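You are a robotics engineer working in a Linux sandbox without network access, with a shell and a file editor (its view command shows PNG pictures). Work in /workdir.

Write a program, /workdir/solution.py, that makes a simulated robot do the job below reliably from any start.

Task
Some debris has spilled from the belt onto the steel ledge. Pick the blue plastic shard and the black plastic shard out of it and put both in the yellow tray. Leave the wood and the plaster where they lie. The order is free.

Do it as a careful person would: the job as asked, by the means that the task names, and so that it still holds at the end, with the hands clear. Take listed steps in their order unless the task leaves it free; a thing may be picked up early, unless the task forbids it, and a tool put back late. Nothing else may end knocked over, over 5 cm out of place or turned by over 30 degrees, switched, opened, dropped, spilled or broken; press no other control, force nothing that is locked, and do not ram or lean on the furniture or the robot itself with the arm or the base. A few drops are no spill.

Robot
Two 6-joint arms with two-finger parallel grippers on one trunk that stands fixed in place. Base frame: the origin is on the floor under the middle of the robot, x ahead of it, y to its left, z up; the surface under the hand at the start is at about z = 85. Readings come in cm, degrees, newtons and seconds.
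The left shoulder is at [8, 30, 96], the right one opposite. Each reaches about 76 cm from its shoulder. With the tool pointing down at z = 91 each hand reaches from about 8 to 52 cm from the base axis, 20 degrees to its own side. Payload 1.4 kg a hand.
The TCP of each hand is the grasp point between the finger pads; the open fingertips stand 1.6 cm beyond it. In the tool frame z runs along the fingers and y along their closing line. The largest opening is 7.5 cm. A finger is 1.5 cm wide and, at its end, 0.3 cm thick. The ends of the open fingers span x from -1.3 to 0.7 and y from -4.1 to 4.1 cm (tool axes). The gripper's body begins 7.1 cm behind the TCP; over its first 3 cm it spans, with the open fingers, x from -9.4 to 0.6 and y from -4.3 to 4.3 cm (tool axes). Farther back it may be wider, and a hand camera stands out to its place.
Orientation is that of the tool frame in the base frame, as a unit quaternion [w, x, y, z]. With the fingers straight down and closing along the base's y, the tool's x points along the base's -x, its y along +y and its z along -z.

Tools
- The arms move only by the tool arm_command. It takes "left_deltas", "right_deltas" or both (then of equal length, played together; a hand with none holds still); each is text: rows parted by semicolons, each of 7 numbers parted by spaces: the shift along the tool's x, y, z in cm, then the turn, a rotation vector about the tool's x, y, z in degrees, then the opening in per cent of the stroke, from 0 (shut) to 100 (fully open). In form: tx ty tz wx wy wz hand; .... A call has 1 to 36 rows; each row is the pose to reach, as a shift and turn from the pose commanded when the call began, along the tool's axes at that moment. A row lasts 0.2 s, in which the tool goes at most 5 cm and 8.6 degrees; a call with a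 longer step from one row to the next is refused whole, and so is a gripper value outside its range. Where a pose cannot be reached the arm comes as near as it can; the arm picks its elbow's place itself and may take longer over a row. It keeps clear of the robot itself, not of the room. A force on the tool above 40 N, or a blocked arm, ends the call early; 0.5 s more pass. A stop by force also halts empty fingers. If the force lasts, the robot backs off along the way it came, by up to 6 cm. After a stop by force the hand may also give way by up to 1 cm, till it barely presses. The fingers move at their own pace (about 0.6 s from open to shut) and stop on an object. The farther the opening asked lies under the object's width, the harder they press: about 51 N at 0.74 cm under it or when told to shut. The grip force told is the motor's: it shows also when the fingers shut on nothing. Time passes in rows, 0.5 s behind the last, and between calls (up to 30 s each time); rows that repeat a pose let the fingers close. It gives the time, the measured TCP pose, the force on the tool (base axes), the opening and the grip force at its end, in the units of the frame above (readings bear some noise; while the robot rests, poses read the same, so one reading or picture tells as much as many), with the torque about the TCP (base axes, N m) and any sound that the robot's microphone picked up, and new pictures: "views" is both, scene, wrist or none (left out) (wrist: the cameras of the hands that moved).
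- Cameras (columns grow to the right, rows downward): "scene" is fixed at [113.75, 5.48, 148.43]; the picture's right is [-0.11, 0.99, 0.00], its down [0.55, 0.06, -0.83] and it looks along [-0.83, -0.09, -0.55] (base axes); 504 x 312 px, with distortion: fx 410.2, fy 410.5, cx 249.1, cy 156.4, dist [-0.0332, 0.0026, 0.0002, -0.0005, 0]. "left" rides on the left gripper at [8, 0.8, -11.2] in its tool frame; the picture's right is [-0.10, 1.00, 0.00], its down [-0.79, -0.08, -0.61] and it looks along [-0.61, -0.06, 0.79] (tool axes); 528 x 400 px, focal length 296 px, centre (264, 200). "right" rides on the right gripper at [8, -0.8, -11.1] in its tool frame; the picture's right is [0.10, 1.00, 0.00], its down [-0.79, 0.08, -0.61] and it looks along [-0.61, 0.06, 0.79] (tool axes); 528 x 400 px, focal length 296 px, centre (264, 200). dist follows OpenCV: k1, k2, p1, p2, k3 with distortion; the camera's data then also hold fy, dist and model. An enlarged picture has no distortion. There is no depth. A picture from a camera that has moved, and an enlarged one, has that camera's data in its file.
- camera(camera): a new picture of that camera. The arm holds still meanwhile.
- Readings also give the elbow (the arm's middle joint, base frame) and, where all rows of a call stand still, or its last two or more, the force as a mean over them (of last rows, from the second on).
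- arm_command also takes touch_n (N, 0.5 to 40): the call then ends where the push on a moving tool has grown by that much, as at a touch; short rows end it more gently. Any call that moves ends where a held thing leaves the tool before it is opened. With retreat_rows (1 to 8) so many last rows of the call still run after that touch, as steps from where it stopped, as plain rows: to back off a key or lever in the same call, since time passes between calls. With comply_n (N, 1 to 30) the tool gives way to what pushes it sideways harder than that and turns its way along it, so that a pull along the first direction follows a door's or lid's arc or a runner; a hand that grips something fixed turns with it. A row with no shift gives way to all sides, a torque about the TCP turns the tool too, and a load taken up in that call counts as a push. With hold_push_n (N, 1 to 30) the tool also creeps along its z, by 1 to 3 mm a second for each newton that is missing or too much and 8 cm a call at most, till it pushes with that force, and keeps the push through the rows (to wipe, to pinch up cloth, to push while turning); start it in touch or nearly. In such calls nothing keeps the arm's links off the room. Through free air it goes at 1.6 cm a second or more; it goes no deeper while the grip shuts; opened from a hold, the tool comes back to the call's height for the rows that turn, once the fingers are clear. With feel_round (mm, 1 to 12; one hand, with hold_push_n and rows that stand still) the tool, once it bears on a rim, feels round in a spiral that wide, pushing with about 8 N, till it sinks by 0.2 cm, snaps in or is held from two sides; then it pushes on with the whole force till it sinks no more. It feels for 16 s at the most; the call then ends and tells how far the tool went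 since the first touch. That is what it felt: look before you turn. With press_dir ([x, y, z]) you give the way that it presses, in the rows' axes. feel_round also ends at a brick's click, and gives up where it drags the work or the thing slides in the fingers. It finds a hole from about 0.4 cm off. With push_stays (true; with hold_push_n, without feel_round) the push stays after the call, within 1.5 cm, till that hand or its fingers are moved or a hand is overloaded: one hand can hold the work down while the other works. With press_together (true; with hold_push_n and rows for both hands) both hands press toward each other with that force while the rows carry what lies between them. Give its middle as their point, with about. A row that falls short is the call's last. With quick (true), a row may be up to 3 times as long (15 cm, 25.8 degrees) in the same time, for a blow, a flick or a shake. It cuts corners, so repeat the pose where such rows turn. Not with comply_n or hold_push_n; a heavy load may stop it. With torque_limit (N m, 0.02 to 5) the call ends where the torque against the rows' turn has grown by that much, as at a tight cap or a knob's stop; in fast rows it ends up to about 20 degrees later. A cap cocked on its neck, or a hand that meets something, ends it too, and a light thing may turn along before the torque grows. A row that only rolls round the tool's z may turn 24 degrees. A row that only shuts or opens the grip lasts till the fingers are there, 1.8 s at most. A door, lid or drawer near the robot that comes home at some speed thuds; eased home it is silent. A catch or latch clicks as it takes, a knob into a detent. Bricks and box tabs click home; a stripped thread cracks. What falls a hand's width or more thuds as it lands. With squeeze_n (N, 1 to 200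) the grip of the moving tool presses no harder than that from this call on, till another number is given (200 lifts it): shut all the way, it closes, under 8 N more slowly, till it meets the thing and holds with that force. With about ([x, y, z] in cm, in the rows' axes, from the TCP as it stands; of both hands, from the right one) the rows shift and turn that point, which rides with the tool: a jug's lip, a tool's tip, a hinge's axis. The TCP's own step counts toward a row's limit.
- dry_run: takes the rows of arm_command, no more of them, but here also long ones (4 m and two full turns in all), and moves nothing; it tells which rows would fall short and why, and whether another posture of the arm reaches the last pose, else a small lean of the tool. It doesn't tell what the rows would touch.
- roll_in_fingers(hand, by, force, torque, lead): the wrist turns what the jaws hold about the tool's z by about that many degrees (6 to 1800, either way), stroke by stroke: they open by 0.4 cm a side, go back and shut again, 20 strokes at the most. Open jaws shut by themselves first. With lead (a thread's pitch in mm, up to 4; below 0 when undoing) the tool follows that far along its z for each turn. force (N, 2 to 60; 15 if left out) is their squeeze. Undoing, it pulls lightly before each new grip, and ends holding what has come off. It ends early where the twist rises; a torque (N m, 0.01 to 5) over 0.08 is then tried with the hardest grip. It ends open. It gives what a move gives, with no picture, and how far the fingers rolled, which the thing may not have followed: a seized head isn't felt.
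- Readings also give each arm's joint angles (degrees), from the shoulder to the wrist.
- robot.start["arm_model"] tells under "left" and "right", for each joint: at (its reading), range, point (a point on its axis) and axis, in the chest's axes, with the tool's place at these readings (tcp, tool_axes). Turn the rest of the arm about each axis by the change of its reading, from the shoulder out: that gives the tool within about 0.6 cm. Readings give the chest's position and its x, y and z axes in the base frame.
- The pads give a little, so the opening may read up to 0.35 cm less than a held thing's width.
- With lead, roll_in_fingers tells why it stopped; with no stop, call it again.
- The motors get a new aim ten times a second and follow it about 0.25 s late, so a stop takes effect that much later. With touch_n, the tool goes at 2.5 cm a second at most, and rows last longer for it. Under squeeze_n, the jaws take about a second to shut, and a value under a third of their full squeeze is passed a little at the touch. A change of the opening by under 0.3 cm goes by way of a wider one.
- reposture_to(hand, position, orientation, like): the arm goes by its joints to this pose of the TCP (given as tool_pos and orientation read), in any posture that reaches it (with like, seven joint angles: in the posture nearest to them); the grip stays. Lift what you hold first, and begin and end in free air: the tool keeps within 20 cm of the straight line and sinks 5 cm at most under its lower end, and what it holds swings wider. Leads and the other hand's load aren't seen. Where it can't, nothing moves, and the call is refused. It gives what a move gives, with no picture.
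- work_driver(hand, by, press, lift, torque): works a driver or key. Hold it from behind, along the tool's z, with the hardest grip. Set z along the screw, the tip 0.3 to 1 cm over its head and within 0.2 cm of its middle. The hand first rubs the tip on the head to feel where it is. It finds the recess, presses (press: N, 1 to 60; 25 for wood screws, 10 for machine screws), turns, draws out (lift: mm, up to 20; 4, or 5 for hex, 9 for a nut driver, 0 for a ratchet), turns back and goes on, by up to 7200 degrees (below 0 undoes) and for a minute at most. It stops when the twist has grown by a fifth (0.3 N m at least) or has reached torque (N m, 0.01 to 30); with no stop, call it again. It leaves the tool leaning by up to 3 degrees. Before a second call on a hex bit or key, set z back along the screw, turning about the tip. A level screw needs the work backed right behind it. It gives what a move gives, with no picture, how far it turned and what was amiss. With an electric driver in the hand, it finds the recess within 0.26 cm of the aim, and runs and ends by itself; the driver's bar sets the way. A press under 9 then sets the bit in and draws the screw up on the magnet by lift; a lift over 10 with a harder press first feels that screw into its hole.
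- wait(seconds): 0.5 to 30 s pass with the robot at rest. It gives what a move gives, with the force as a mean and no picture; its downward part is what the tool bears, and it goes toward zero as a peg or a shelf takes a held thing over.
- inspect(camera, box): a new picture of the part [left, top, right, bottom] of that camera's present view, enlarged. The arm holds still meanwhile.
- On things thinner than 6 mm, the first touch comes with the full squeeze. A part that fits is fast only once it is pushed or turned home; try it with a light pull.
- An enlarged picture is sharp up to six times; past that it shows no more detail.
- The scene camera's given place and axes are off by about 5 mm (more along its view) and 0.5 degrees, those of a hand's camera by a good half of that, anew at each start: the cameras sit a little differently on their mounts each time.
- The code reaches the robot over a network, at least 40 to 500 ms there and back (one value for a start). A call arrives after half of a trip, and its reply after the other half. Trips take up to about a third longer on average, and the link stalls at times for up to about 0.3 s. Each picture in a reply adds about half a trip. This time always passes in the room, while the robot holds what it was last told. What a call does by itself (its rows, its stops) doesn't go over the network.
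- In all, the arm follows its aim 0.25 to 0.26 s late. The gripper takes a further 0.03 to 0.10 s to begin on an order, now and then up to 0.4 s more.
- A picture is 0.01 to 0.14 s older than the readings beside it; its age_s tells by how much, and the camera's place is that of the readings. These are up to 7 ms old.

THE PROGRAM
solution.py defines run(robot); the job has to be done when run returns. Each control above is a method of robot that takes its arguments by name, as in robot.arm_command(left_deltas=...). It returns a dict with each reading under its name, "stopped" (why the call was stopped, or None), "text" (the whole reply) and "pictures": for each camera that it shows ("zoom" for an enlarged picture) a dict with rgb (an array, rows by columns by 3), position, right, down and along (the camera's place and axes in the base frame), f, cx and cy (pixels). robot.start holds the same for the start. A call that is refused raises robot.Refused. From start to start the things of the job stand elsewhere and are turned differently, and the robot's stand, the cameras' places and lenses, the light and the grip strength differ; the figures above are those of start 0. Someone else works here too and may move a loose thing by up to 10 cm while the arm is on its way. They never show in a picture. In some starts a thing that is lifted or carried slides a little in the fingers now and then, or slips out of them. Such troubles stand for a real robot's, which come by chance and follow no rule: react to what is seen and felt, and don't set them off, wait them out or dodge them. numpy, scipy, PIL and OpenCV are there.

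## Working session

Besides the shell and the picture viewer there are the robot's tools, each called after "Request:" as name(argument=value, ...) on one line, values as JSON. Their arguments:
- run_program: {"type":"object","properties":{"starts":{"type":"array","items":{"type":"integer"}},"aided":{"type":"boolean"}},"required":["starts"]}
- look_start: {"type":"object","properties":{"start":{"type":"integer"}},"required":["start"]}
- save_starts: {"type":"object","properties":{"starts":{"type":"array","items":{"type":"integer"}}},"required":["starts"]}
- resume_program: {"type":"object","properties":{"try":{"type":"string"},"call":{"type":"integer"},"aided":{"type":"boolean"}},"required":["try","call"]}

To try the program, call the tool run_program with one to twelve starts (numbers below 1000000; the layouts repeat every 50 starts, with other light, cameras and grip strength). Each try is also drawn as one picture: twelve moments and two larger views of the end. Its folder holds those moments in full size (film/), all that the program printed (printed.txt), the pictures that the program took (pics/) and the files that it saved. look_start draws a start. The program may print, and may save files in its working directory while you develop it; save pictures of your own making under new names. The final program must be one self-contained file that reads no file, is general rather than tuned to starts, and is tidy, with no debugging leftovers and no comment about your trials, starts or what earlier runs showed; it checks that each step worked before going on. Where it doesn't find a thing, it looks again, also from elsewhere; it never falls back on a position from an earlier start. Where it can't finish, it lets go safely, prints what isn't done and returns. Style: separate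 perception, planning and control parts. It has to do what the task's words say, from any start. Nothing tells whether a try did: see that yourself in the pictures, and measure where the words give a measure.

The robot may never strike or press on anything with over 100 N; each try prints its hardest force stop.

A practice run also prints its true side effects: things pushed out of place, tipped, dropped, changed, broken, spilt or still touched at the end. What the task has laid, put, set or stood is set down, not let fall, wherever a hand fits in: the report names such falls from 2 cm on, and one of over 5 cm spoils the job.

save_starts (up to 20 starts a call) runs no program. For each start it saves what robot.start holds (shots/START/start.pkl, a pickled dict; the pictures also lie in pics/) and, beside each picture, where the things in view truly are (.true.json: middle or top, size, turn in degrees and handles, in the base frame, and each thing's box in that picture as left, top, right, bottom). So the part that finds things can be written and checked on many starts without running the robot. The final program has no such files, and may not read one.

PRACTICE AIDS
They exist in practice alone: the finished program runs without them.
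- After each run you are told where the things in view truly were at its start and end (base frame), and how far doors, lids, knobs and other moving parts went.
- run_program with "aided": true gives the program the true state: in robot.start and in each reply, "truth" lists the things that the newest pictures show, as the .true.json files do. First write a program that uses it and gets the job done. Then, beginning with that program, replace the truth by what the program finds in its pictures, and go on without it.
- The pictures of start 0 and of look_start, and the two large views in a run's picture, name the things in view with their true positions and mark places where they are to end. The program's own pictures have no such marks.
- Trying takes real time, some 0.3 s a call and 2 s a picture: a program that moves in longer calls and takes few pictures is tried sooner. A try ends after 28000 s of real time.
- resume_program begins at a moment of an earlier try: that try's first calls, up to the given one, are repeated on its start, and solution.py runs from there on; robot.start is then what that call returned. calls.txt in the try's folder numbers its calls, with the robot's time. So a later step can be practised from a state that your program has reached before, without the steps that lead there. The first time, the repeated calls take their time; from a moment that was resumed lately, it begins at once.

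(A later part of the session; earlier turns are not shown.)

```bash
cd /workdir && cat src/40_plan*
```

```text
# ================================================================================== planning

TRAVEL_Z = LEDGE_Z + TRAY_HEIGHT + 3.5          # height of the fingertips over the tray
ABOVE = 3.5                                     # the last and first way at a thing is upright
PITCHES = np.array([0, 8, 16, 24, 30, 35, 40, -10, -18, -25])
HARD = 30.0                                     # the cost of a grasp that can hardly be made
NARROW = 0.5                                    # the opening for looking and for sliding
PARK = (33, 42, 104, 0, 10)                     # x, y, z, yaw and pitch of the left hand
SURVEYS = ([(35, 40, 104, 0, 10), (35, 22, 104, 0, 10), (46, 30, 102, 0, 10)],
           [(50, 24, 101, -45, 20), (40, 48, 102, 0, 10), (29, 30, 102, 0, 5)],
           [(50, 8, 101, 0, 20), (52, 40, 101, 0, 25), (29, 10, 102, 0, 5)])
IN_VIEW = np.array([1.8, 0.0, 9.9])             # seen whole above the fingers (tool frame)
CAMERA = np.array([8.0, 0.0, -11.2])


def station(hand, x, y, z, yaw, pitch):
    """A pose given for the left hand, mirrored for the right one."""
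    return Pose(np.array([x, SIDES[hand] * y, z], float), tool_axes(SIDES[hand] * yaw, pitch))


def leant(axes, direction, angle):
    """Tool axes leant so that fingers that pointed down point toward this level direction."""
    return turn(angle * np.cross(unit(direction), UP)) @ axes if angle else axes


def shortfall(value, wanted):
    return np.maximum(np.subtract(wanted, value), 0)


def bite(polygon, yaw, offset):
    """How fingers that close across this yaw meet a polygon, offset from its middle.

    Gives the point between them, the width, the wedge angle that would squeeze the polygon out,
    and the angle by which closing would turn it.
    """
    middle = centroid(polygon)
    local = (polygon - middle) @ spin(yaw)
    stations = offset + TIP_HALF_WIDTH * np.linspace(-0.8, 0.8, 3)
    a, b = local, np.roll(local, -1, axis=0)
    with np.errstate(divide="ignore", invalid="ignore"):
        share = (stations[:, None] - a[:, 0]) / (b[:, 0] - a[:, 0])
        crossings = a[:, 1] + share * (b[:, 1] - a[:, 1])
    crossed = (share >= 0) & (share <= 1)
    if not crossed.any(axis=1).all():
        return None
    sides = np.array([np.where(crossed, crossings, np.inf).min(axis=1),
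                      np.where(crossed, crossings, -np.inf).max(axis=1)])
    slopes = np.degrees(np.arctan(np.diff(sides) / np.diff(stations)))
    bend = np.abs(np.diff(slopes)).min() / 2    # between two corners the polygon has no rest
    low, high = sides[0].min(), sides[1].max()
    wedge, skew = abs(np.diff(slopes.mean(axis=1))[0]) / 2, abs(slopes.mean()) + bend
    return middle + spin(yaw) @ [offset, (low + high) / 2], high - low, wedge, skew


def shard_bites(shard):
    """Bites across the shard near its middle, each as cost, yaw, point and width."""
    bites = []
    for yaw, share in product(range(-150, 151, 6), np.linspace(-0.35, 0.35, 11)):
        offset = share * shard.kind.length
        if met := bite(shard.outline, yaw, offset):
            point, width, wedge, skew = met
            if width < shard.kind.width + 1.3 and wedge < 22 and skew < 40:
                cost = 0.03 * wedge ** 2 + 0.012 * skew ** 2 + offset ** 2 + 0.01 * abs(yaw)
                bites.append((cost, yaw, point, width))
    return sorted(bites, key=itemgetter(0))


def wood_bites(shard):
    """Bites across the wood in which a finger stands on the shard, so that this stays below."""
    wood, bites = hull(shard.wood), []
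    for yaw in range(-150, 151, 5):
        here = []
        for offset in np.linspace(-0.4, 0.4, 9):
            if met := bite(wood, yaw, offset):
                point, width, wedge, skew = met
                fingers = point + np.outer([1, -1], spin(yaw)[:, 1]) * (width / 2 + 0.7)
                footing = -polygon_distance(shard.outline, fingers).min()
                if shard.kind is NO_SHARD:
                    footing = np.inf
                if footing > 0 and wedge + skew < 18:
                    cost = 0.02 * wedge ** 2 + 0.06 * skew ** 2 + 15 * offset ** 2
                    cost += 30 * shortfall(footing, 0.4) + 0.01 * abs(yaw)
                    here.append((cost, yaw, point, width))
        bites += sorted(here, key=itemgetter(0))[:2]
    return sorted(bites, key=itemgetter(0))


@dataclass(frozen=True)
class Catch:
    """The ways to grip one thing."""
    bites: list                 # best first
    surface: float              # the level on which the fingertips stand
    margin: float               # between the thing and each open finger
    steepest: float


def wood_catch(shard):
    return Catch(wood_bites(shard), shard.top, 0.65, WOOD_STEEPEST)


def catches(shard):
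    """What is to be gripped, in its order: any wood on the shard, then the shard itself."""
    own = Catch(shard_bites(shard), shard.level, 0.9, shard.kind.steepest)
    return [own] if shard.wood is None else [wood_catch(shard), own]


def biting(point, level, yaw, pitch):
    """The pose that brings the pads to a bite. Leaning pads touch a little beyond their toe."""
    tip = point - 0.3 * np.sign(pitch) * spin(yaw)[:, 0]
    return Pose.with_tip(at_height(tip, level), tool_axes(yaw, pitch))


def pitch_cost(pitch, steepest):
    return 5 * np.square(pitch / steepest) + 0.1 * shortfall(pitch, 0)


def low_points(pose, opening):
    """The parts of the hand that reach down among the debris, as seen from above."""
    points = pose.place(hand_points(opening))
    return points[points[:, 2] < pose.tip[2] + DEBRIS_HEIGHT + 0.2, :2]


def crowding(pose, opening, clutter):
    """Cost of the hand coming near the clutter."""
    distances = np.linalg.norm(low_points(pose, opening)[:, None] - clutter, axis=-1)
    return 40 * shortfall(distances.min(initial=9), 0.6)


def swept(polygon, shift):
    return hull(np.r_[polygon, polygon + shift])


def press_point(shard, slide):
    """Where fingertips that creep along as they slide the shard stay on it, and off its wood."""
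    middle = shard.middle
    spots = np.linspace(middle, rim_of(shard.outline, 24)[0], 8).reshape(-1, 2)
    way = spots[:, None] + np.outer([-0.1, 0.15], slide)
    costs = np.linalg.norm(spots - middle, axis=1)
    costs += 10 * shortfall(-polygon_distance(shard.outline, way), 0.7).sum(axis=1)
    if shard.wood is not None:
        costs += 5 * shortfall(polygon_distance(hull(shard.wood), way), 1.6).sum(axis=1)
    return at_height(way[np.argmin(costs), 0], shard.top)


def lies_at(wood, home):
    """Whether the wood lies near enough to its border `home`, and much the same way round."""
    near = np.linalg.norm(centroid(wood) - centroid(home)) < 4.1
    return near and abs(turn_between(wood, home)) < 21


@dataclass(frozen=True)
class Landing:
    """Where the fingertips come down, how wide they stand and by how much they may miss."""
    pose: Pose
    opening: float
    leeway: float
    cost: float
    width: float = None         # of what they are to grip
    slide: np.ndarray = None    # or else they press on the shard and slide it by this much


class Planner:
    """Chooses poses and routes for one arm that are within reach and clear of the tray."""

    def __init__(self, chain, tray, shunned):
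        self.chain, self.tray = chain, tray
        self.shunned = shunned                  # tool axes with which a landing has just failed

    def gaps(self, places, frames, points):
        """For each pose, how near the points (tool frame) come to the tray and to the debris."""
        cloud = places[:, None] + points @ frames.transpose(0, 2, 1)
        over_debris = cloud[..., 2].min(axis=1) - LEDGE_Z - DEBRIS_HEIGHT
        if self.tray is None:
            return np.full(len(places), np.inf), over_debris
        return self.tray.clearance(cloud).min(axis=1), over_debris

    def strain(self, poses, points, rise=ABOVE):
        """Cost of coming down to each pose: infinite out of reach or on the tray's walls."""
        gap = self.gaps(np.array([p.position for p in poses]), np.array([p.axes for p in poses]),
                        points)[0]
        room = np.where(gap > 0.3, np.inf, -1)
        for height in {rise, 0}:
            if len(left := np.flatnonzero(room > 2)):
                reach = self.chain.inverse([poses[k].shifted(height * UP) for k in left])[1]
                room[left] = np.minimum(room[left], reach)
        cost = 0.25 * shortfall(room, 7) ** 2 + 4 * shortfall(gap, 1.8) ** 2
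        return np.where(room > 2, cost, np.inf)

    def hidden_share(self, poses, points):
        """For each pose, the share of the points that the tray hides from the hand's camera."""
        if self.tray is None:
            return np.zeros(len(poses))
        rays = np.linspace(points, np.array([[pose.place(CAMERA)] for pose in poses]), 30)
        return (self.tray.clearance(rays) < 0).any(axis=0).mean(axis=1)

    def views(self, target, yaws=range(-90, 91, 30)):
        """Poses that show the target's surroundings steeply and past the tray, best first."""
        poses, costs = [], []
        for yaw, pitch, farther in product(yaws, (-10, 0, 10, 20, 30, 40), (0, 3, 6)):
            axes = tool_axes(yaw, pitch)
            sight = axes @ (IN_VIEW - CAMERA)
            poses.append(Pose(target - axes @ IN_VIEW - farther * unit(sight), axes))
            slant = np.degrees(np.arccos(-unit(sight)[2]))
            costs.append(0.2 * slant + 0.015 * abs(yaw) + 0.3 * farther)
        costs += self.strain(poses, hand_points(NARROW), rise=0)
        costs += 25 * self.hidden_share(poses, circle(target, 4.5) + UP / 2)
        return [poses[k] for k in np.argsort(costs) if np.isfinite(costs[k])]

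    def landing_costs(self, poses, opening, shard, shifts=(0, 0)):
        """Cost of each pose as a place to come down at the shard, with the shard in sight."""
        rim = rim_of(shard.outline, 12)[0] + np.reshape(shifts, (-1, 1, 2))
        hidden = self.hidden_share(poses, at_height(rim, shard.top))
        costs = np.where(hidden < 0.35, 15 * hidden, np.inf)
        for axes in self.shunned:
            apart = np.linalg.norm([pose.axes - axes for pose in poses], axis=(1, 2))
            costs += 8 * shortfall(apart, 0.7)
        return costs + self.strain(poses, hand_points(opening))

    def landing(self, shard):
        """The next landing: a grasp of the shard or of the wood on it, or a slide that makes
        these easier. None if there is none."""
        ahead = catches(shard)
        grasps = [self.grasp(shard, catch) for catch in ahead]
        costs = [HARD if grasp is None else grasp.cost for grasp in grasps]
        options = [] if grasps[0] is None else [replace(grasps[0], cost=sum(costs))]
        if max(costs) > 6.5:
            options += self.slides(shard, ahead)
        return min(options, key=attrgetter("cost"), default=None)

    def grasp(self, shard, catch):
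        """The best landing for a catch, or None."""
        pitches, grasps = PITCHES[np.abs(PITCHES) <= catch.steepest], []
        for cost, yaw, point, width in catch.bites:
            if any(grasp.cost < cost for grasp in grasps):
                break
            opening = round(width + 2 * catch.margin, 1)
            poses = [biting(point, catch.surface, yaw, pitch) for pitch in pitches]
            costs = self.landing_costs(poses, opening, shard) + pitch_cost(pitches, catch.steepest)
            if np.isfinite(costs.min()):
                pose = poses[np.argmin(costs)]
                cost += costs.min() + crowding(pose, opening, shard.clutter)
                grasps.append(Landing(pose, opening, catch.margin - 0.35, cost, width))
        return min(grasps, key=attrgetter("cost"), default=None)

    def free_shifts(self, shard):
        """Level shifts along which the shard meets neither clutter nor tray."""
        shifts = []
        for angle in range(0, 360, 20):
            for reach in (1.5, 3, 4.5, 6, 8, 10, 13):
                shift = reach * spin(angle)[0]
                clear = polygon_distance(swept(shard.outline, shift), shard.clutter)
                now = polygon_distance(shard.outline, shard.clutter)
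                if (np.any(clear < np.minimum(0.7, now - 0.05))
                        or self.tray.outside(shard.outline + shift).min() < 0):
                    break
                shifts.append(shift)
        return shifts

    def shifted_costs(self, shard, catch, shifts):
        """The cost of the catch after each of these shifts of the shard, roughly."""
        bites, best = [], np.full(len(shifts), HARD)
        for entry in catch.bites:
            if len(bites) < 8 and all(abs(entry[1] - other[1]) > 8 for other in bites):
                bites.append(entry)
        for (cost, yaw, point, width), pitch in product(bites, np.linspace(0, catch.steepest, 3)):
            opening = round(width + 2 * catch.margin, 1)
            poses = [biting(point + shift, catch.surface, yaw, pitch) for shift in shifts]
            costs = self.landing_costs(poses, opening, shard, shifts)
            costs += cost + pitch_cost(pitch, catch.steepest)
            for k in np.flatnonzero(costs < best):
                best[k] = min(best[k], costs[k] + crowding(poses[k], opening, shard.clutter))
        return best

    def slides(self, shard, ahead):
        """Strokes that slide the shard toward where the catches ahead are easy, with their cost."""
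        if not (shifts := self.free_shifts(shard)):
            return []
        costs = np.array([self.shifted_costs(shard, catch, shifts) for catch in ahead])
        totals = costs.sum(axis=0) + 2.5 + 0.5 * np.linalg.norm(shifts, axis=1)
        useful = [k for k in np.argsort(totals) if costs[0, k] < HARD]
        strokes = [self.stroke(shard, shifts[k], totals[k]) for k in useful[:5]]
        return [stroke for stroke in strokes if np.isfinite(stroke.cost)]

    def stroke(self, shard, shift, cost):
        """The easiest way to slide the shard along the shift; the fingers creep on it meanwhile."""
        slide = unit(shift) * min(1.3 * np.linalg.norm(shift), 3 + shard.kind.width)
        tip, stances = press_point(shard, slide), list(product(range(-150, 151, 15), PITCHES))
        poses = [Pose.with_tip(tip, tool_axes(*stance)) for stance in stances]
        ends = [pose.shifted(at_height(slide, 0)) for pose in poses]
        strain = np.maximum(self.landing_costs(poses, NARROW, shard),
                            self.strain(ends, hand_points(NARROW)))
        best = np.argmin(strain + [0.01 * abs(yaw) + pitch_cost(pitch, 55) for yaw, pitch in stances])
        return Landing(poses[best], NARROW, 0.4, cost + 0.2 * strain[best], slide=slide)

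    def wood_shifts(self, shard, home):
        """Shifts of the wood's outline `home` that keep it clear of the shard, of the room that
        the next step will take and of the clutter, and what each of them costs."""
        def gap(polygon):
            return np.minimum(polygon_distance(polygon, home + shifts[:, None]).min(axis=1),
                              polygon_distance(home, polygon - shifts[:, None]).min(axis=1))

        shifts = np.array([reach * spin(angle)[0] for reach in np.arange(0.1, 3.7, 0.25)
                           for angle in range(0, 360, 15)])
        clear = [polygon_distance(home + shift, shard.clutter).min(initial=9) for shift in shifts]
        costs = 6 * np.linalg.norm(shifts, axis=1) + 20 * shortfall(clear, 0.4)
        if shard.kind is NO_SHARD:
            return shifts, costs
        needed = shard.outline
        if (later := self.landing(replace(shard, wood=None))) is not None:
            needed = (hull(low_points(later.pose, later.opening)) if later.slide is None
                      else swept(shard.outline, later.slide))
        costs += 12 * shortfall(gap(shard.outline), 1.0) + 15 * shortfall(gap(needed), 0.9)
        free = gap(shard.outline) > 0.5
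        return shifts[free], costs[free]

    def wood_rest(self, shard, home, held, opening):
        """Where a hand that takes the wood at the pose `held` is to lay it down.

        That is as near as may be to its border `home`. A turn too wide for the wrist is made
        in part.
        """
        shifts, shift_costs = self.wood_shifts(shard, hull(home))
        angle = turn_between(shard.wood, home)
        middle = at_height(centroid(home), shard.level)
        to_tip = at_height(held.tip[:2] - centroid(shard.wood), 0)
        outward = at_height(middle - self.chain.points[0], 0)
        poses, costs = [], []
        for left, lean in product(np.arange(0, abs(angle) + 1, 35), (0, 8, 16)):
            back = turn([0, 0, angle - np.sign(angle) * left])
            axes = leant(back @ held.axes, outward, lean)
            poses += [Pose.with_tip(middle + back @ to_tip + shift, axes)
                      for shift in at_height(shifts, 0)]
            costs += list(shift_costs + 0.25 * lean + 0.6 * left)
        if poses:
            costs = costs + self.strain(poses, hand_points(opening))
            for k in np.flatnonzero(np.isfinite(costs)):
                costs[k] += crowding(poses[k], opening, shard.clutter)
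            if np.isfinite(costs.min()):
                return poses[np.argmin(costs)]
        raise Setback("there is no room to lay the wood down")

    def run_up(self, pose, points):
        """A short level offset across the arm's reach, to the side with more room."""
        sides = np.outer([1, -1], unit(np.cross(UP, pose.tip - self.chain.points[0])))
        return sides[np.argmax(self.gaps(pose.position + sides, pose.axes[None], points)[0])]

    def tray_place(self, held, load, others):
        """A pose that lays the load (tool frame) in the tray, apart from the others.

        If it can, the hand keeps the pitch of the pose `held`. A far tray calls for it to be
        turned aside and leant outward.
        """
        kept = round(np.degrees(np.arcsin(-held.axes[2, 0])))
        spots = np.array(list(product(np.linspace(-11, 11, 11), np.linspace(-6.6, 6.6, 7))))
        tips = at_height(self.tray.centre + spots @ spin(self.tray.yaw).T, TRAY_FLOOR_Z)
        tips = tips[np.argsort(np.linalg.norm(tips - self.chain.points[0], axis=1))[:45]]
        best = (np.inf, None)
        for leans, pitches in (((0,), (kept,)), ((0,), (0, 8, 16, 24, 32)), ((10, 20), (0, 12, 24))):
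            poses, costs = [], []
            for tip, turned, lean, pitch in product(tips, range(-90, 91, 30), leans, pitches):
                outward = at_height(tip - self.chain.points[0], 0)
                yaw = round(np.degrees(np.arctan2(outward[1], outward[0]))) + turned
                poses.append(Pose.with_tip(tip, leant(tool_axes(yaw, pitch), outward, lean)))
                costs.append(0.01 * abs(turned) + 0.15 * (lean + abs(pitch - kept))
                             + 0.2 * shortfall(self.tray.inside(tip), 9))
            laid = np.array([pose.place(load[::len(load) // 12 + 1]) for pose in poses])
            apart = np.linalg.norm(laid[:, :, None, :2] - others, axis=-1).min(axis=(1, 2), initial=9)
            costs += self.strain(poses, hand_points(4.0)) + shortfall(apart, 4) ** 2
            costs += shortfall(self.tray.inside(laid).min(axis=1), 3) ** 2
            best = min(best, (costs.min(), poses[np.argmin(costs)]), key=lambda pair: pair[0])
            if best[0] < 2.5:
                break
        if best[1] is None:
            raise Setback("no place in the tray is within reach")
        return best[1]

    def raised(self, pose):
        """A few poses at travel height over this one, leant outward if need be, nearest first."""
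        outward = unit(at_height(pose.tip - self.chain.points[0], 0))
        tips = [at_height(pose.tip, max(pose.tip[2], TRAVEL_Z)) - inward * outward
                for inward in (0, 3, 7, 12)] + [pose.tip + 4 * UP]
        leans = (0, 8, 16, 26)
        poses = [Pose.with_tip(tip, leant(pose.axes, outward, lean)) for tip in tips for lean in leans]
        usable = self.chain.inverse(poses)[1].reshape(len(tips), -1) > 2.5
        return [poses[k * len(leans) + row.argmax()] for k, row in enumerate(usable) if row.any()]

    def route(self, start, goal, points, park):
        """Joint angles of the corners of a clear way from the posture `start` to the pose `goal`."""
        here = Pose(*(part[0] for part in self.chain.forward(start[None])[:2]))
        angles, room = self.chain.inverse([goal, park, *self.raised(here), *self.raised(goal)])
        if room[0] < 0:
            raise Setback("a pose is out of reach")
        nodes = np.r_[[start], angles]
        first, second = np.triu_indices(len(nodes), 1)
        ways = np.linspace(nodes[first], nodes[second], 20, axis=1)
        places, frames, _, _ = self.chain.forward(ways.reshape(-1, 6))
        gaps = np.minimum(*self.gaps(places, frames, points)).reshape(len(first), -1)
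        length = np.abs(nodes[first] - nodes[second]).max(axis=1)
        cost = 3 + length * (1 + 3 * (shortfall(gaps, 3) ** 2).mean(axis=1))
        least = min(0.8, gaps[0, 0], gaps[0, -1]) - 0.15
        graph = np.zeros((len(nodes),) * 2)
        graph[first, second] = np.where(gaps.min(axis=1) > least, cost, 0)
        before = dijkstra(graph, directed=False, indices=1, return_predecessors=True)[1]
        if before[0] < 0:
            raise Setback("there is no clear way past the tray")
        corners = [0]
        while corners[-1] != 1:
            corners.append(before[corners[-1]])
        return nodes[corners]
```

```bash
cd /workdir && cat src/50_control*
```

```text
# =================================================================================== control

HOVER = 2.0
ARCH = 1.5              # the hand comes down by this much at the end of each small move


class Arm:
    """Moves one arm. `aim` is its commanded pose and `load` what it holds (tool frame)."""

    def __init__(self, robot, hand):
        self.robot, self.hand = robot, hand
        self.chain = Chain(robot.start, hand)
        self.reply = robot.start
        self.aim = tool_reading(self.reply, hand)
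        self.opening = min(self.width, STROKE)
        self.load = None

    @property
    def width(self):
        return self.reply[f"{self.hand}_width"]

    @property
    def angles(self):
        return joint_reading(self.reply, self.hand)[self.chain.live]

    @property
    def pose(self):
        return self.chain.true_pose(tool_reading(self.reply, self.hand), self.angles)

    @property
    def lag(self):
        """How far the fingertips stand above their aim."""
        return tool_reading(self.reply, self.hand).tip[2] - self.aim.tip[2]

    @property
    def points(self):
        """The outer points of the hand and its load (tool frame)."""
        points = hand_points(round(max(self.width, self.opening), 1))
        return points if self.load is None else np.r_[points, self.load]

    def play(self, aims, **options):
        """Commands these poses one after the other, and gives the last reply."""
        for first in range(0, len(aims), 36):
            batch = aims[first:first + 36]
            rows = [np.r_[self.aim.local(aim.position), turn_vector(self.aim.axes.T @ aim.axes),
                          100 * self.opening / STROKE] for aim in batch]
            text = ";".join(" ".join(f"{number:.3f}" for number in row) for row in rows)
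            try:
                self.reply = self.robot.arm_command(**{f"{self.hand}_deltas": text}, **options)
            except self.robot.Refused as refusal:
                raise Setback(f"a move was refused: {refusal}") from refusal
            cut_short = self.reply["stopped"] or "out of reach" in self.reply["text"]
            self.aim = tool_reading(self.reply, self.hand) if cut_short else batch[-1]
            if self.reply["stopped"]:
                raise Setback(f"a move was stopped: {self.reply['stopped']}")
        return self.reply

    def rest(self, views):
        return self.play([self.aim], views=views)

    def enlarge(self, picture, points):
        """Has the part of the hand's picture taken anew that shows these points."""
        pixels, size = picture.project(points), np.array(picture.rgb.shape[1::-1])
        box = np.clip([pixels.min(axis=0), pixels.max(axis=0)], 0, size)
        return self.robot.inspect(camera=self.hand, box=[int(edge) for edge in box.ravel()])

    def follow(self, corners):
        """Goes through these joint angles, evenly from one to the next."""
        aims = []
        for a, b in pairwise(corners):
            places = self.chain.as_read(np.linspace(a, b, 10))[0]
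            length = np.linalg.norm(np.diff(places, axis=0), axis=1).sum()
            rows = int(max(length / 2.0, np.linalg.norm(b - a) / 4.5)) + 1
            steps = np.r_[np.linspace(a, b, rows + 1)[1:], [b]]
            aims += [Pose(*pair) for pair in zip(*self.chain.as_read(steps)[:2])]
        self.play(aims)

    def glide(self, corners, step):
        """Moves the fingertips in straight lines through these aims, and stops at each."""
        aims = []
        for a, b in pairwise([self.aim, *corners]):
            shift, rotation = b.tip - a.tip, turn_vector(b.axes @ a.axes.T)
            rows = int(max(np.linalg.norm(shift) / step, np.linalg.norm(rotation) / 3)) + 1
            aims += [Pose.with_tip(a.tip + share * shift, turn(share * rotation) @ a.axes)
                     for share in np.r_[np.linspace(0, 1, rows + 1)[1:], 1]]
        self.play(aims)

    def shift(self, shift, step=0.5):
        self.glide([self.aim.shifted(shift)], step)

    def miss(self, target):
        """The level shift and the turn that would take the fingertips to the target."""
        pose = self.pose
        return at_height(target.tip - pose.tip, 0), turn_vector(target.axes @ pose.axes.T)

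    def hop(self, target, run_up):
        """Moves the fingertips to the target in an arch.

        Each hop ends the same way, so that the joints' friction leaves the hand off its aim by
        the same amount, and the next hop can allow for that.
        """
        shift, rotation = self.miss(target)
        rise = target.tip[2] - self.pose.tip[2] + self.lag
        goal = Pose.with_tip(self.aim.tip + shift + rise * UP, turn(rotation) @ self.aim.axes)
        top = goal.shifted(ARCH * UP)
        self.glide([self.aim.shifted((rise + ARCH) * UP), top.shifted(run_up), top, goal], 0.8)

    def steer(self, target, run_up):
        """Hops till the fingertips stand over the target."""
        for _ in range(3):
            shift, rotation = self.miss(target)
            if np.linalg.norm(shift) < 0.15 and np.linalg.norm(rotation) < 1:
                return
            self.hop(target, run_up)

    def lift(self):
        self.shift((ABOVE + self.lag + 0.5) * UP, step=0.8)

    def lower(self, expected, lowest):
        """Lowers the fingertips till they rest on something or reach `lowest`. Tells if they rest."""
        if (height := self.pose.tip[2] - expected - 0.4) > 0:
            self.shift(-height * UP)
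        heights = [self.pose.tip[2]]
        while heights[-1] > lowest:
            self.shift(-0.35 * UP)
            heights.append(self.pose.tip[2])
            if len(heights) > 2 and heights[-3] - heights[-1] < 0.25 or self.lag > 2.2:
                return True
        return False

    def touch_down(self, expected):
        """Sets the fingertips down lightly, and gives their height."""
        if not self.lower(expected, expected - 2):
            raise Setback("the fingers found no ground")
        return self.pose.tip[2]

    def set_fingers(self, opening, **options):
        self.opening = float(np.clip(opening, 0, STROKE))
        self.play([self.aim] * 3, **options)

    def grip(self, outline, width, force):
        """Closes on a thing of this width whose outline (base frame) lies at the fingertips.

        A small thing would shoot out of a fast, hard grip. So the squeeze starts low and rises
        to the force, or further while the ground holds the fingers back.
        """
        self.load = self.pose.local(at_height(outline, self.pose.tip[2]))
        for squeeze in (4, 7.5, 11, 16):
            self.set_fingers(0, squeeze_n=squeeze)
            if squeeze >= force and self.width < width + 0.35:
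                break
        self.check_hold()

    def check_hold(self):
        if self.width < 0.4:
            self.load = None
            raise Setback("the fingers hold nothing")

    def set_down(self, level, doubt):
        """Lowers the load on to a level that is known within `doubt`, lets it go and draws back."""
        self.lower(level, level + 0.1 - doubt)
        self.check_hold()
        self.set_fingers(self.width + 0.9)
        self.load = None
        self.lift()
```

```bash
cd /workdir && cat src/60_job*
```

```text
# ======================================================================================= job

SHARD_SQUEEZE, WOOD_SQUEEZE = 16, 4
PRESS = 0.7             # the aim goes this much deeper to keep the fingertips on the ground
TRIES = 16              # steps, good or bad, that may be spent on one shard
WOOD_TRIES = 4


class Job:
    def __init__(self, robot):
        self.arms = {hand: Arm(robot, hand) for hand in SIDES}
        self.eyes = Eyes({hand: arm.chain for hand, arm in self.arms.items()})
        self.eyes.pictures(robot.start, calibrate=False)
        self.eyes.pictures({**robot.start, "pictures": {"scene": robot.start["pictures"]["scene"]}},
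                           calibrate=True)
        self.busy = set(SIDES)                          # hands that are not parked
        self.surveys = cycle(SURVEYS)
        self.leads = {kind: [] for kind in SHARDS}      # where to look next, likeliest first
        self.laid = {}                                  # outlines of the shards in the tray
        self.confirmed = set()                          # seen there since the last one was laid
        self.shunned = {hand: [] for hand in SIDES}     # tool axes of landings that failed
        self.wood_home = None                           # where wood lay before it was disturbed
        self.picked_at = None

    def run(self):
        steps = dict.fromkeys(SHARDS, 0)
        while due := [k for k in SHARDS if k not in self.confirmed and steps[k] < TRIES]:
            kind = min(due, key=lambda k: steps[k] // 4)
            steps[kind] += 1
            self.attempt(f"{kind.colour} shard", self.advance, kind)
        for _ in range(WOOD_TRIES):
            if self.wood_home is not None:
                self.attempt("wood", self.see_to_wood)
        for arm in self.arms.values():
            for _ in range(2):
                self.attempt(f"{arm.hand} hand", self.park, arm)
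        self.report()

    def attempt(self, subject, step, *arguments):
        try:
            step(*arguments)
        except Setback as setback:
            print(f"{subject}: {setback}")
            self.free_hands()

    def report(self):
        for kind in SHARDS:
            print(f"the {kind.colour} shard lies in the tray" if kind in self.confirmed
                  else f"not done: the {kind.colour} shard was not seen in the tray")
        if self.wood_home is not None:
            print("not done: the wood that lay on a shard was not seen back at its place")
        for hand in self.busy:
            print(f"not done: the {hand} hand is not parked")

    def advance(self, kind):
        """Looks at a shard and takes the next step that its state calls for."""
        arm, shard = self.locate(kind)
        if self.eyes.tray is None:
            self.leads[kind] = []
            raise Setback("the tray has not been found")
        if self.eyes.tray.inside(shard.middle) > 0:
            self.laid[kind] = shard.outline
            self.confirmed.add(kind)
            return
        self.laid.pop(kind, None)
        landing = self.planner(arm).landing(shard)
        if landing is None:
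            raise Setback("there is no way to get at it")
        self.shunned[arm.hand].append(landing.pose.axes)
        shard = self.home_in(arm, shard, landing)
        if self.wood_home is None:
            self.wood_home = shard.wood
        if landing.slide is not None:
            self.slide(arm, shard, landing.slide)
        elif shard.wood is not None:
            self.move_wood(arm, shard, landing.width)
        else:
            self.put_in_tray(arm, shard, landing.width)
        self.shunned[arm.hand].clear()

    def see_to_wood(self):
        """Looks at the wood that has been moved, and puts it back if it has strayed."""
        arm, wood = self.locate_wood()
        if lies_at(wood.wood, self.wood_home):
            self.wood_home = None
            return
        landing = self.planner(arm).grasp(wood, wood_catch(wood))
        if landing is None:
            raise Setback("there is no way to get at it")
        self.move_wood(arm, self.home_in(arm, wood, landing), landing.width)

    # ------------------------------------------------------------------------------ moving about

    def planner(self, arm):
        return Planner(arm.chain, self.eyes.tray, self.shunned[arm.hand])

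    def go(self, arm, goal):
        park = station(arm.hand, *PARK)
        arm.follow(self.planner(arm).route(arm.angles, goal, arm.points, park))
        if arm.load is not None:
            arm.check_hold()

    def park(self, arm):
        if arm.hand in self.busy:
            self.go(arm, station(arm.hand, *PARK))
            self.busy.remove(arm.hand)

    def engage(self, hand):
        """Gives the arm of this hand, with the other one out of its way."""
        for other in self.busy - {hand}:
            self.park(self.arms[other])
        self.busy.add(hand)
        return self.arms[hand]

    def arm_for(self, place):
        """Engages the arm on the side of this place; near the middle, the one that is at work."""
        if abs(place[1]) < 8 and len(self.busy) == 1:
            return self.engage(min(self.busy))
        return self.engage("left" if place[1] > 0 else "right")

    def free_hands(self):
        """After a setback: puts back what is still held, and lifts the hands off the ground."""
        for hand in self.busy:
            arm = self.arms[hand]
            try:
                if arm.load is not None:
                    arm.check_hold()
                    self.go(arm, self.picked_at.shifted(ABOVE * UP))
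                    arm.set_down(self.picked_at.tip[2], 0.5)
            except Setback as setback:
                print(f"{hand} hand: {setback}")
            try:
                if arm.pose.tip[2] < LEDGE_Z + ABOVE - 1:
                    arm.lift()
            except Setback as setback:
                print(f"{hand} hand: {setback}")

    # ----------------------------------------------------------------------------------- looking

    def look_from(self, arm, pose):
        """Pictures by the scene camera and by the hand, whose fingers are kept out of the way."""
        arm.opening = NARROW
        self.go(arm, pose)
        return self.eyes.pictures(arm.rest("both"), calibrate=True)

    def survey(self):
        """Looks over the ledge with each hand, from other places each time, and notes leads."""
        stations, pictures = next(self.surveys), []
        for hand in SIDES:
            arm = self.engage(hand)
            for numbers in stations:
                for pose in self.planner(arm).raised(station(hand, *numbers))[:1]:
                    pictures += self.look_from(arm, pose).values()
        for kind in SHARDS:
            found = [shard for picture in pictures
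                     for shard in find_shards(picture, kind, WORK_AREA, LEDGE_Z, 0.1)]
            self.leads[kind] = best_supported(found)

    def locate(self, kind):
        """A close look at a shard, and the arm that took it."""
        if not self.leads[kind]:
            self.survey()
        while self.leads[kind]:
            place = self.leads[kind].pop(0)
            arm = self.arm_for(place)
            if (shard := self.examine(arm, kind, place)) is not None:
                self.leads[kind].insert(0, shard.middle)
                return arm, shard
        raise Setback("it is not to be seen")

    def examine(self, arm, kind, place):
        """The shard near this place, seen from close by and from another side if need be."""
        for yaws in ((-60, -30, 0, 30, 60), (-90, -60, 0), (0, 60, 90)):
            for view in self.planner(arm).views(at_height(place, LEDGE_Z), yaws)[:1]:
                picture = self.look_from(arm, view)[arm.hand]
                for shard in find_shards(picture, kind, around(place, 15), LEDGE_Z, 0.05)[:1]:
                    if shard.doubt < GLIMPSE and np.linalg.norm(shard.middle - place) < 3:
                        zoom = arm.enlarge(picture, circle(shard.middle, kind.length / 2 + 2.5))
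                        return study(picture, self.eyes.enlarged(arm.reply, arm.hand, zoom), shard)
                    place = shard.middle
        return None

    def locate_wood(self):
        """A close look at the wood that has been moved, and the arm that took it."""
        middle = at_height(centroid(self.wood_home), LEDGE_Z)
        arm = self.arm_for(middle)
        for place in (middle, *circle(middle, 7)[::3]):
            for view in self.planner(arm).views(place)[:1]:
                picture = self.look_from(arm, view)[arm.hand]
                if (wood := find_bare_wood(picture, self.wood_home)) is not None:
                    return arm, wood
        raise Setback("it is not to be seen")

    def track(self, arm, shard, target, calibrate=False):
        """Finds the shard between the fingers again, and moves the target along with it."""
        tray = self.eyes.tray
        picture = self.eyes.pictures(arm.rest("both" if calibrate else "wrist"), calibrate)[arm.hand]
        if self.eyes.tray.offset(tray) > 1.2:
            raise Setback("the tray has been moved")
        move = refind(picture, shard)
        if move is None:
            raise Setback("it is no longer where it was")
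        return shard.moved(move), target.shifted(at_height(move(target.tip[:2]) - target.tip[:2], 0))

    # ---------------------------------------------------------------------------------- handling

    def home_in(self, arm, shard, landing):
        """Sets the fingertips down as planned. Gives the shard as seen from there."""
        target, arm.opening = landing.pose, landing.opening
        run_up = self.planner(arm).run_up(target, arm.points)
        self.go(arm, target.shifted(ABOVE * UP))
        if np.linalg.norm(arm.pose.tip - target.tip - ABOVE * UP) > 2.5:
            raise Setback("the hand did not get to its place")
        shard, target = self.track(arm, shard, target, calibrate=True)
        arm.hop(target.shifted(HOVER * UP), run_up)
        shard, target = self.track(arm, shard, target)
        arm.steer(target.shifted(HOVER * UP), run_up)
        for _ in range(4):
            rise = arm.touch_down(target.tip[2]) - target.tip[2]
            shard, target = self.track(arm, replace(shard, level=shard.level + rise),
                                       target.shifted(rise * UP))
            across = target.axes[:, 1]
            if np.abs(arm.miss(target)[0] @ np.c_[across, np.cross(across, UP)]).max() < landing.leeway:
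                self.picked_at = arm.pose
                return shard
            arm.hop(target.shifted(HOVER * UP), run_up)
        raise Setback("the fingers do not come down where they should")

    def slide(self, arm, shard, slide):
        """Presses lightly on the shard and draws it along the ledge, with any wood on it."""
        arm.shift(-PRESS * UP)
        arm.shift(at_height(slide, 0))
        self.leads[shard.kind].insert(0, shard.middle + 0.8 * slide)
        arm.lift()

    def move_wood(self, arm, shard, width):
        """Lifts the wood a little and lays it down as it lay at first, or just beside."""
        planner = self.planner(arm)
        rest = planner.wood_rest(shard, self.wood_home, arm.pose, round(arm.opening, 1))
        arm.grip(shard.wood, width, WOOD_SQUEEZE)
        if np.linalg.norm(arm.miss(rest)[1]) > 35:
            arm.lift()
            self.go(arm, rest.shifted(ABOVE * UP))
        arm.hop(rest.shifted(UP), planner.run_up(rest, arm.points))
        arm.set_down(shard.level, 0.0)

    def put_in_tray(self, arm, shard, width):
        kind = shard.kind
        arm.shift(-PRESS * UP)
        arm.grip(shard.outline, width, SHARD_SQUEEZE)
        try:
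            arm.lift()
            place = self.tray_place(arm)
            for _ in range(3):
                tray = self.eyes.tray
                self.go(arm, self.planner(arm).raised(place)[0])
                self.eyes.pictures(arm.rest("both"), calibrate=True)
                if self.eyes.tray.offset(tray) < 1.2:
                    break
                place = self.tray_place(arm)
            self.go(arm, place.shifted(ABOVE * UP))
            self.laid[kind] = place.place(arm.load)[:, :2]
            self.confirmed.clear()
            arm.set_down(place.tip[2], 1.5)
        finally:
            self.leads[kind] = [arm.pose.tip[:2], shard.middle]

    def tray_place(self, arm):
        others = np.concatenate([np.zeros((0, 2)), *self.laid.values()])
        return self.planner(arm).tray_place(self.picked_at, arm.load, others)


def run(robot):
    Job(robot).run()
```

```bash
cd /workdir && cat dev/exp_grip.py; echo ------; cat dev/exp_wood.py; echo -----; cat dev/explib.py; echo ----; cat dev/fresh_tail.py dev/resume_tail.py; echo; cat dev/rl.py; cat dev/sum.py; cat dev/ed.py
```

```text
# ---- experiment: grip statistics on the blue shard
import json as _json
def run(robot):
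    global PITCHES
    job = Job(robot); kind = SHARDS[1]; rng = np.random.default_rng(int(abs(robot.start['left_tool_pos'][0])*1000) % 9973)
    out = open('trials.txt', 'w'); allp = PITCHES; n = 0; bad = 0
    def blue(o):
        return [(t['centre'], t['yaw'], t.get('tilt')) for t in o.get('truth', []) if t['name'] == 'plastic shard' and t['size'][0] > 6][:1]
    while n < 26 and bad < 6:
        try:
            PITCHES = allp
            arm, shard = job.locate(kind)
            if shard.wood is not None and n == 0:
                job.move_wood_off(arm, shard); continue
            pl = job.planner(arm); pl.__dict__['tray_spots'] = []
            for p in rng.permutation([0, 16, 30, 40]):
                PITCHES = (int(p),)
                gs = pl.shard_grasps(shard)
                if gs and gs[0].cost < 14: break
            PITCHES = allp
            if not gs: raise Setback('no grasp')
            g = gs[0]
            roll, pre, sq = rng.choice([-4, -2, 0, 2, 4]), rng.choice([0.5, 1.5, 2.5]), rng.choice([7, 12, 20])
            g = replace(g, pose=Pose.with_tip(g.pose.tip, turn(roll * at_height(spin(g.yaw)[:, 0], 0)) @ g.pose.axes))
            shard = job.home_in(arm, shard, g)
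            r = dict(hand=arm.hand, pitch=g.pitch, yaw=g.yaw, roll=int(roll), pre=float(pre), sq=int(sq), gw=round(g.width, 2))
            p0 = arm.pose; b0 = blue(arm.reply)
            arm.shift(-pre * UP, step=0.5)
            p1 = arm.pose; r['F'] = arm.reply[arm.hand + '_force'][2]
            r['dtip'] = (p1.tip - p0.tip).round(2).tolist(); r['drot'] = (turn_vector(p1.axes @ p0.axes.T)[:2] @ spin(g.yaw)).round(1).tolist()
            arm.set_fingers(0, squeeze_n=int(sq))
            r['w1'] = arm.width; r['rise'] = round(arm.pose.tip[2] - p1.tip[2], 2); r['gf'] = arm.reply[arm.hand + '_gripper_force']
            arm.lift(pre + 2)
            r['w2'] = arm.width; b1 = blue(arm.reply); r['b0'] = b0; r['b1'] = b1
            out.write(_json.dumps(r) + '\n'); out.flush(); n += 1; bad = 0
            if arm.width > 0.4:
                arm.touch_down(p0.tip[2]); arm.set_fingers(arm.width + 1.0); arm.lift(ABOVE)
        except Setback as s:
            PITCHES = allp; bad += 1; out.write('#' + str(s) + '\n'); job.free_hands()
    print(n, 'trials')
------
import numpy as np
from scipy.spatial.transform import Rotation
def run(robot):
    h='left'; o=robot.start
    def R(o):
        w,x,y,z=o[h+'_orientation']; return Rotation.from_quat([x,y,z,w]).as_matrix()
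    A=R(o)
    def mv(d,op,n=3,**k):
        dd=A.T@np.array(d,float)
        rows=[np.r_[dd*s,0,0,0,op/7.5*100] for s in np.r_[np.linspace(0,1,n+1)[1:],1]]
        o=robot.arm_command(left_deltas=';'.join(' '.join(f'{v:.3f}' for v in r) for r in rows),**k)
        tip=np.array(o[h+'_tool_pos'])+R(o)@[0.65,0,1.6]
        b=[(t['centre'],t['yaw'],t.get('tilt')) for t in o.get('truth',[]) if t['name']=='pine splinter' and t['size'][0]==2.7]
        print(d,op,tip.round(2),'w',o[h+'_width'],o[h+'_gripper_force'],(o['stopped'] or '')[30:60],*(b[0] if b else []))
        return o
    mv([0,0,0],0,2,squeeze_n=SQ)
    mv([0,0,0],0,2)
    mv([0,0,2],0,3); mv([-3,-1,0],0,4); mv([3,1,0],0,4); mv([-3,-1,0],0,4); mv([0,0,-2],0,4)
-----
import numpy as np, pickle, time
from scipy.spatial.transform import Rotation as Rot
def q2R(q): return Rot.from_quat([q[1],q[2],q[3],q[0]]).as_matrix()
DOWN=np.diag([-1.,1,-1])
def Rz(a): return Rot.from_euler('z',a,degrees=True).as_matrix()
def Ry(a): return Rot.from_euler('y',a,degrees=True).as_matrix()
def Rx(a): return Rot.from_euler('x',a,degrees=True).as_matrix()
class X:
    def __init__(s,robot):
        s.r=robot; s.last=robot.start; s.log=[('start',robot.start)]
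        s.cmd={h:s.pose(h) for h in('left','right')}; s.open={'left':100,'right':100}
    def pose(s,h): return np.array(s.last[h+'_tool_pos'],float), q2R(s.last[h+'_orientation'])
    def call(s,tag,name,**k):
        o=getattr(s.r,name)(**k); s.log.append((tag,o))
        if 'left_tool_pos' in o: s.last=o
        return o
    def move(s,h,p=None,R=None,op=None,step=2.5,hold=1,tag='',**k):
        p0,R0=s.cmd[h]
        p=p0 if p is None else np.array(p,float); R=R0 if R is None else R
        if op is not None: s.open[h]=op
        d=R0.T@(p-p0); w=Rot.from_matrix(R0.T@R).as_rotvec(degrees=True)
        n=int(max(1,np.ceil(np.linalg.norm(d)/step),np.ceil(np.linalg.norm(w)/6)))
        rows=[np.r_[d*i/n,w*i/n,s.open[h]] for i in range(1,n+1)]
        rows+= [rows[-1]]*hold
        o=s.call(tag,'arm_command',**{h+'_deltas':';'.join(' '.join('%.3f'%v for v in r) for r in rows)},**k)
        s.cmd[h]=(p,R)
        pm,Rm=s.pose(h)
        print(tag,h,'cmd',p.round(2),'err',(pm-p).round(2),'rerr',Rot.from_matrix(Rm@R.T).as_rotvec(degrees=True).round(2),'F',o[h+'_force'],'w',o[h+'_width'],'stop',o['stopped'],'t',o['clock'])
        return o
    def save(s,n='log.pkl'): pickle.dump(s.log,open(n,'wb'))
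----
# start a fresh Job from a resumed moment, with the wood's home taken from the log
_C = {'Pose': Pose, 'Picture': Picture, 'Sighting': Sighting, 'Kind': Kind}
def _un(v):
    if isinstance(v, dict) and '_c' in v: return _C[v['_c']](**{k: _un(x) for k, x in v.items() if k != '_c'}) if v['_c'] in _C else v
    return [_un(x) for x in v] if isinstance(v, list) else v
class _Fresh:
    def __init__(s, r, L):
        s._r = r; s.Refused = r.Refused; o = r.start
        o = r.arm_command(views='both', **{h + '_deltas': f"0 0 0 0 0 0 {min(100, o[h + '_width'] / .075):.1f}" for h in SIDES})
        s.start = {**L[0][3], **o}
    def __getattr__(s, n): return getattr(s._r, n)
_run2, _init = run, Job.__init__
def run(robot):
    L = _pickle.load(open('/workdir/runs/%s/log.pkl' % _RUN, 'rb'))
    p, z, s0 = _un(next(e for e in L if e[0] == 'study' and e[2]['wood'] is not None)[1])
    def init(s, r):
        _init(s, r); s.wood_home = study(p, z, find_shards(p, SHARDS[1], around(s0.middle, 15), 85, .05)[0]).wood
        if _N: s.confirmed = set(SHARDS)
    Job.__init__ = init
    _run2(_Fresh(robot, L))
class _Replay:
    def __init__(s, r):
        L = [e for e in _pickle.load(open('/workdir/runs/%s/log.pkl' % _RUN, 'rb')) if e[0] == 'call']
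        s._r = r; s.start = L[0][3]; s.Refused = r.Refused; s.q = L[1:_N + 1]; s.n = _N
    def __getattr__(s, n):
        def f(**k):
            s.n += not s.q
            if s.n > _END: raise RuntimeError('dev: end')
            return s.q.pop(0)[3] if s.q else getattr(s._r, n)(**k)
        return f
_run2 = run
def run(robot): _run2(_Replay(robot))

# read a run log:  rl.py RUN [from to]
exec(''.join(open(f).read() for f in sorted(__import__('glob').glob('/workdir/src/[0-4]*.py'))))
import sys,pickle,glob,json,time
sys.path.insert(0,'/workdir/dev'); from logm import montage
np.set_printoptions(suppress=True,linewidth=200,legacy='1.25')
C={'Pose':Pose,'Picture':Picture,'Sighting':Sighting,'Kind':Kind,'Landing':Landing,'Tray':Tray}
def un(v):
    if isinstance(v,dict) and v.get('_c')=='Kind': return next(k for k in (*SHARDS,NO_SHARD) if k.colour==v['colour'])
    if isinstance(v,dict) and '_c' in v: return C[v['_c']](**{k:un(x) for k,x in v.items() if k!='_c'}) if v['_c'] in C else v
    if isinstance(v,list): return [un(x) for x in v]
    return v
def load(r):
    r=r if '/' in r else glob.glob(f'/workdir/runs/{r}')[0]
    return [tuple(un(x) for x in e) for e in pickle.load(open(r+'/log.pkl','rb'))]
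def truths(o):
    T={}
    for t in o.get('truth',[]):
        if t['name']=='plastic tray': T['tray']=t
        if t['name']=='plastic shard' and t['size'][0] in(7.9,4.5): T['blue' if t['size'][0]>6 else 'black']=t
        if t['name']=='pine splinter' and t['size'][0]==2.7: T['wood']=t
    return T
def asmove(m): return None if m is None else (lambda p:m[0]+p@np.array([m[1]-m[0],(m[1]-m[0])[::-1]*[-1,1]]))
def drawn(p,sh,move=None):
    im=p.rgb[...,::-1].copy(); im=np.uint8(np.clip(im*1.25,0,255))
    cv2.drawContours(im,[c[:,None] for c in contours(p.hidden)],-1,(0,200,200),1)
    if sh is not None:
        if move is not None: sh=sh.moved(move)
        for poly,z,col in((sh.outline,sh.kind.thickness,(0,255,0)),(sh.wood,sh.kind.thickness+.4,(0,0,255))):
            if poly is not None: cv2.polylines(im,[np.int32(p.project(at_height(poly,sh.level+z)).round())],True,col,1)
        for q in p.project(at_height(sh.clutter,sh.level+.3)): cv2.circle(im,np.int32(q),1,(255,0,255))
    return im
_seen={}
def changed(o):
    s=''
    for k,t in truths(o).items():
        v=f"{k}{t['centre']}{t['yaw']:.0f}"+(f" tilt{t['tilt']}" if t.get('tilt') else '')
        if _seen.get(k)!=v: s+=' '+v; _seen[k]=v
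    return s
if __name__=='__main__':
    L=load(sys.argv[1]); lo,hi=(map(int,sys.argv[2:4]) if len(sys.argv)>3 and sys.argv[2][0]!='-' else (0,9999)); n=0; ims=[]; ch={h:Chain(L[0][3],h) for h in SIDES}
    for e in L:
        if e[0]=='call': n=e[4]
        if not lo<=n<=hi: 
            if e[0]=='>play': h,aim,err=e[1]
            continue
        if e[0]=='>play': h,aim,err=e[1]
        elif e[0]=='call' and n and '-q' not in sys.argv or e[0]=='call' and n and (e[3].get('stopped') or 'grip' in e[1] or 'set_fingers<set_down' in e[1]):
            o=e[3]
            if 'left_width' not in o: continue
            ch[h].error=err; r=tool_reading(o,h); P=ch[h].true_pose(r,joint_reading(o,h)[ch[h].live])
            print(n,f"{o['clock']:.0f}s",e[1][:28],h[0],'tip',P.tip.round(2),'lag',(r.tip-aim.tip).round(2),turn_vector(r.axes@aim.axes.T).round(1),'w',o[h+'_width'],'F',o[h+'_force'][2],o['stopped'] or '','OOR' if 'out of reach' in o['text'] else '',changed(o))
        elif e[0]=='study':
            sh=e[2]; print('   study',sh.kind.colour,None if sh is None else (sh.middle.round(2),np.round(extent(sh.outline),1),round(sh.doubt,1),sh.wood is not None)); ims.append(drawn(e[1][0],sh)); ims.append(drawn(e[1][1],sh)); cv2.putText(ims[-1],str(n),(5,20),0,.7,(0,0,255),2)
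        elif e[0]=='find_bare_wood':
            sh=e[2]; print('   bare wood',None if sh is None else ((centroid(sh.wood)-centroid(e[1][1])).round(2),turn_between(e[1][1],sh.wood))); ims.append(drawn(e[1][0],sh)); cv2.putText(ims[-1],str(n),(5,20),0,.7,(0,0,255),2)
        elif e[0]=='refind':
            p,sh=e[1]; m=asmove(e[2]); print('   refind',None if m is None else ((m(sh.middle)-sh.middle).round(2),round(np.degrees(np.arctan2(*(e[2][1]-e[2][0])[::-1])),1))); ims.append(drawn(p,sh,m)); cv2.putText(ims[-1],str(n),(5,20),0,.7,(0,0,255),2)
        elif e[0]=='>home_in': g=e[1][2]; print('   GRASP',g.pose.tip.round(2),f"y{np.degrees(np.arctan2(-g.pose.axes[0,1],g.pose.axes[1,1])):.0f}p{np.degrees(np.arcsin(-g.pose.axes[2,0])):.0f}",'op',g.opening,'' if g.slide is None else f'SLIDE{g.slide.round(1)}','cost',round(g.cost,1),'state',e[1][3].round(1)[[0,1,2,9,10,11,12,13,14,15,16,17,18,19,20]])
        elif e[0]=='best_supported': print('   leads',[p.round(1) for p in e[2]],len(e[1][0]))
        elif e[0] in('print','cpu'): print('  ',e)
    if ims: montage(ims[:12],'/workdir/dev/m1.png',3)
# one-paragraph summary of runs: sum.py PREFIX
__name__='x'; exec(open('/workdir/dev/rl.py').read())
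for r in sorted(glob.glob(f'/workdir/runs/{sys.argv[1]}*')):
    try: L=load(r)
    except Exception as e: print(r,e); continue
    out=[]; n=0; T0={}; T={}; touches=0
    for e in L:
        if e[0]=='call':
            n=e[4]; o=e[3]; T.update(truths(o)); [T0.setdefault(k,v) for k,v in T.items()]
            if 'set_fingers<grip' in e[1]: out.append(f"w{o[h+'_width']:.1f}")
            if 'rest<track' in e[1]: out.append('.')
            if o.get('stopped'): out.append(f"STOP@{n}")
        elif e[0]=='>play': h=e[1][0]
        elif e[0]=='>home_in':
            sh,g=e[1][1:3]; out.append(f" |{n} {h[0]} {'slide' if g.slide is not None else 'wood' if sh.wood is not None else sh.kind.colour} y{np.degrees(np.arctan2(-g.pose.axes[0,1],g.pose.axes[1,1])):.0f}p{np.degrees(np.arcsin(-g.pose.axes[2,0])):.0f}c{g.cost:.0f}")
        elif e[0]=='find_bare_wood': out.append(' W?' if e[2] is None else f' W{np.linalg.norm(centroid(e[2].wood)-centroid(e[1][1])):.1f}/{turn_between(e[1][1],e[2].wood)}')
        elif e[0]=='best_supported': out.append('S')
        elif e[0]=='print' and 'lies in the tray' not in e[1]: out.append(f' [{n}: {e[1][-300:]}]')
        elif e[0]=='cpu': out.append(f' calls {n} cpu {e[1]:.0f}')
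    for k in('wood','tray'):
        if k in T: out.append(f" {k} {np.linalg.norm(np.subtract(T[k]['centre'],T0[k]['centre'])[:2]):.1f}cm {(T[k]['yaw']-T0[k]['yaw']+180)%360-180:.0f}deg")
    print(r.split('/')[-1],''.join(out))
def sub(f,a,b):
    f='/workdir/src/'+f
    s=open(f).read(); assert s.count(a)==1,(f,s.count(a),a); open(f,'w').write(s.replace(a,b))
def between(f,a,b,new):
    f='/workdir/src/'+f
    s=open(f).read(); i=s.index(a); j=s.index(b,i) if b else len(s); open(f,'w').write(s[:i]+new+s[j:])
```

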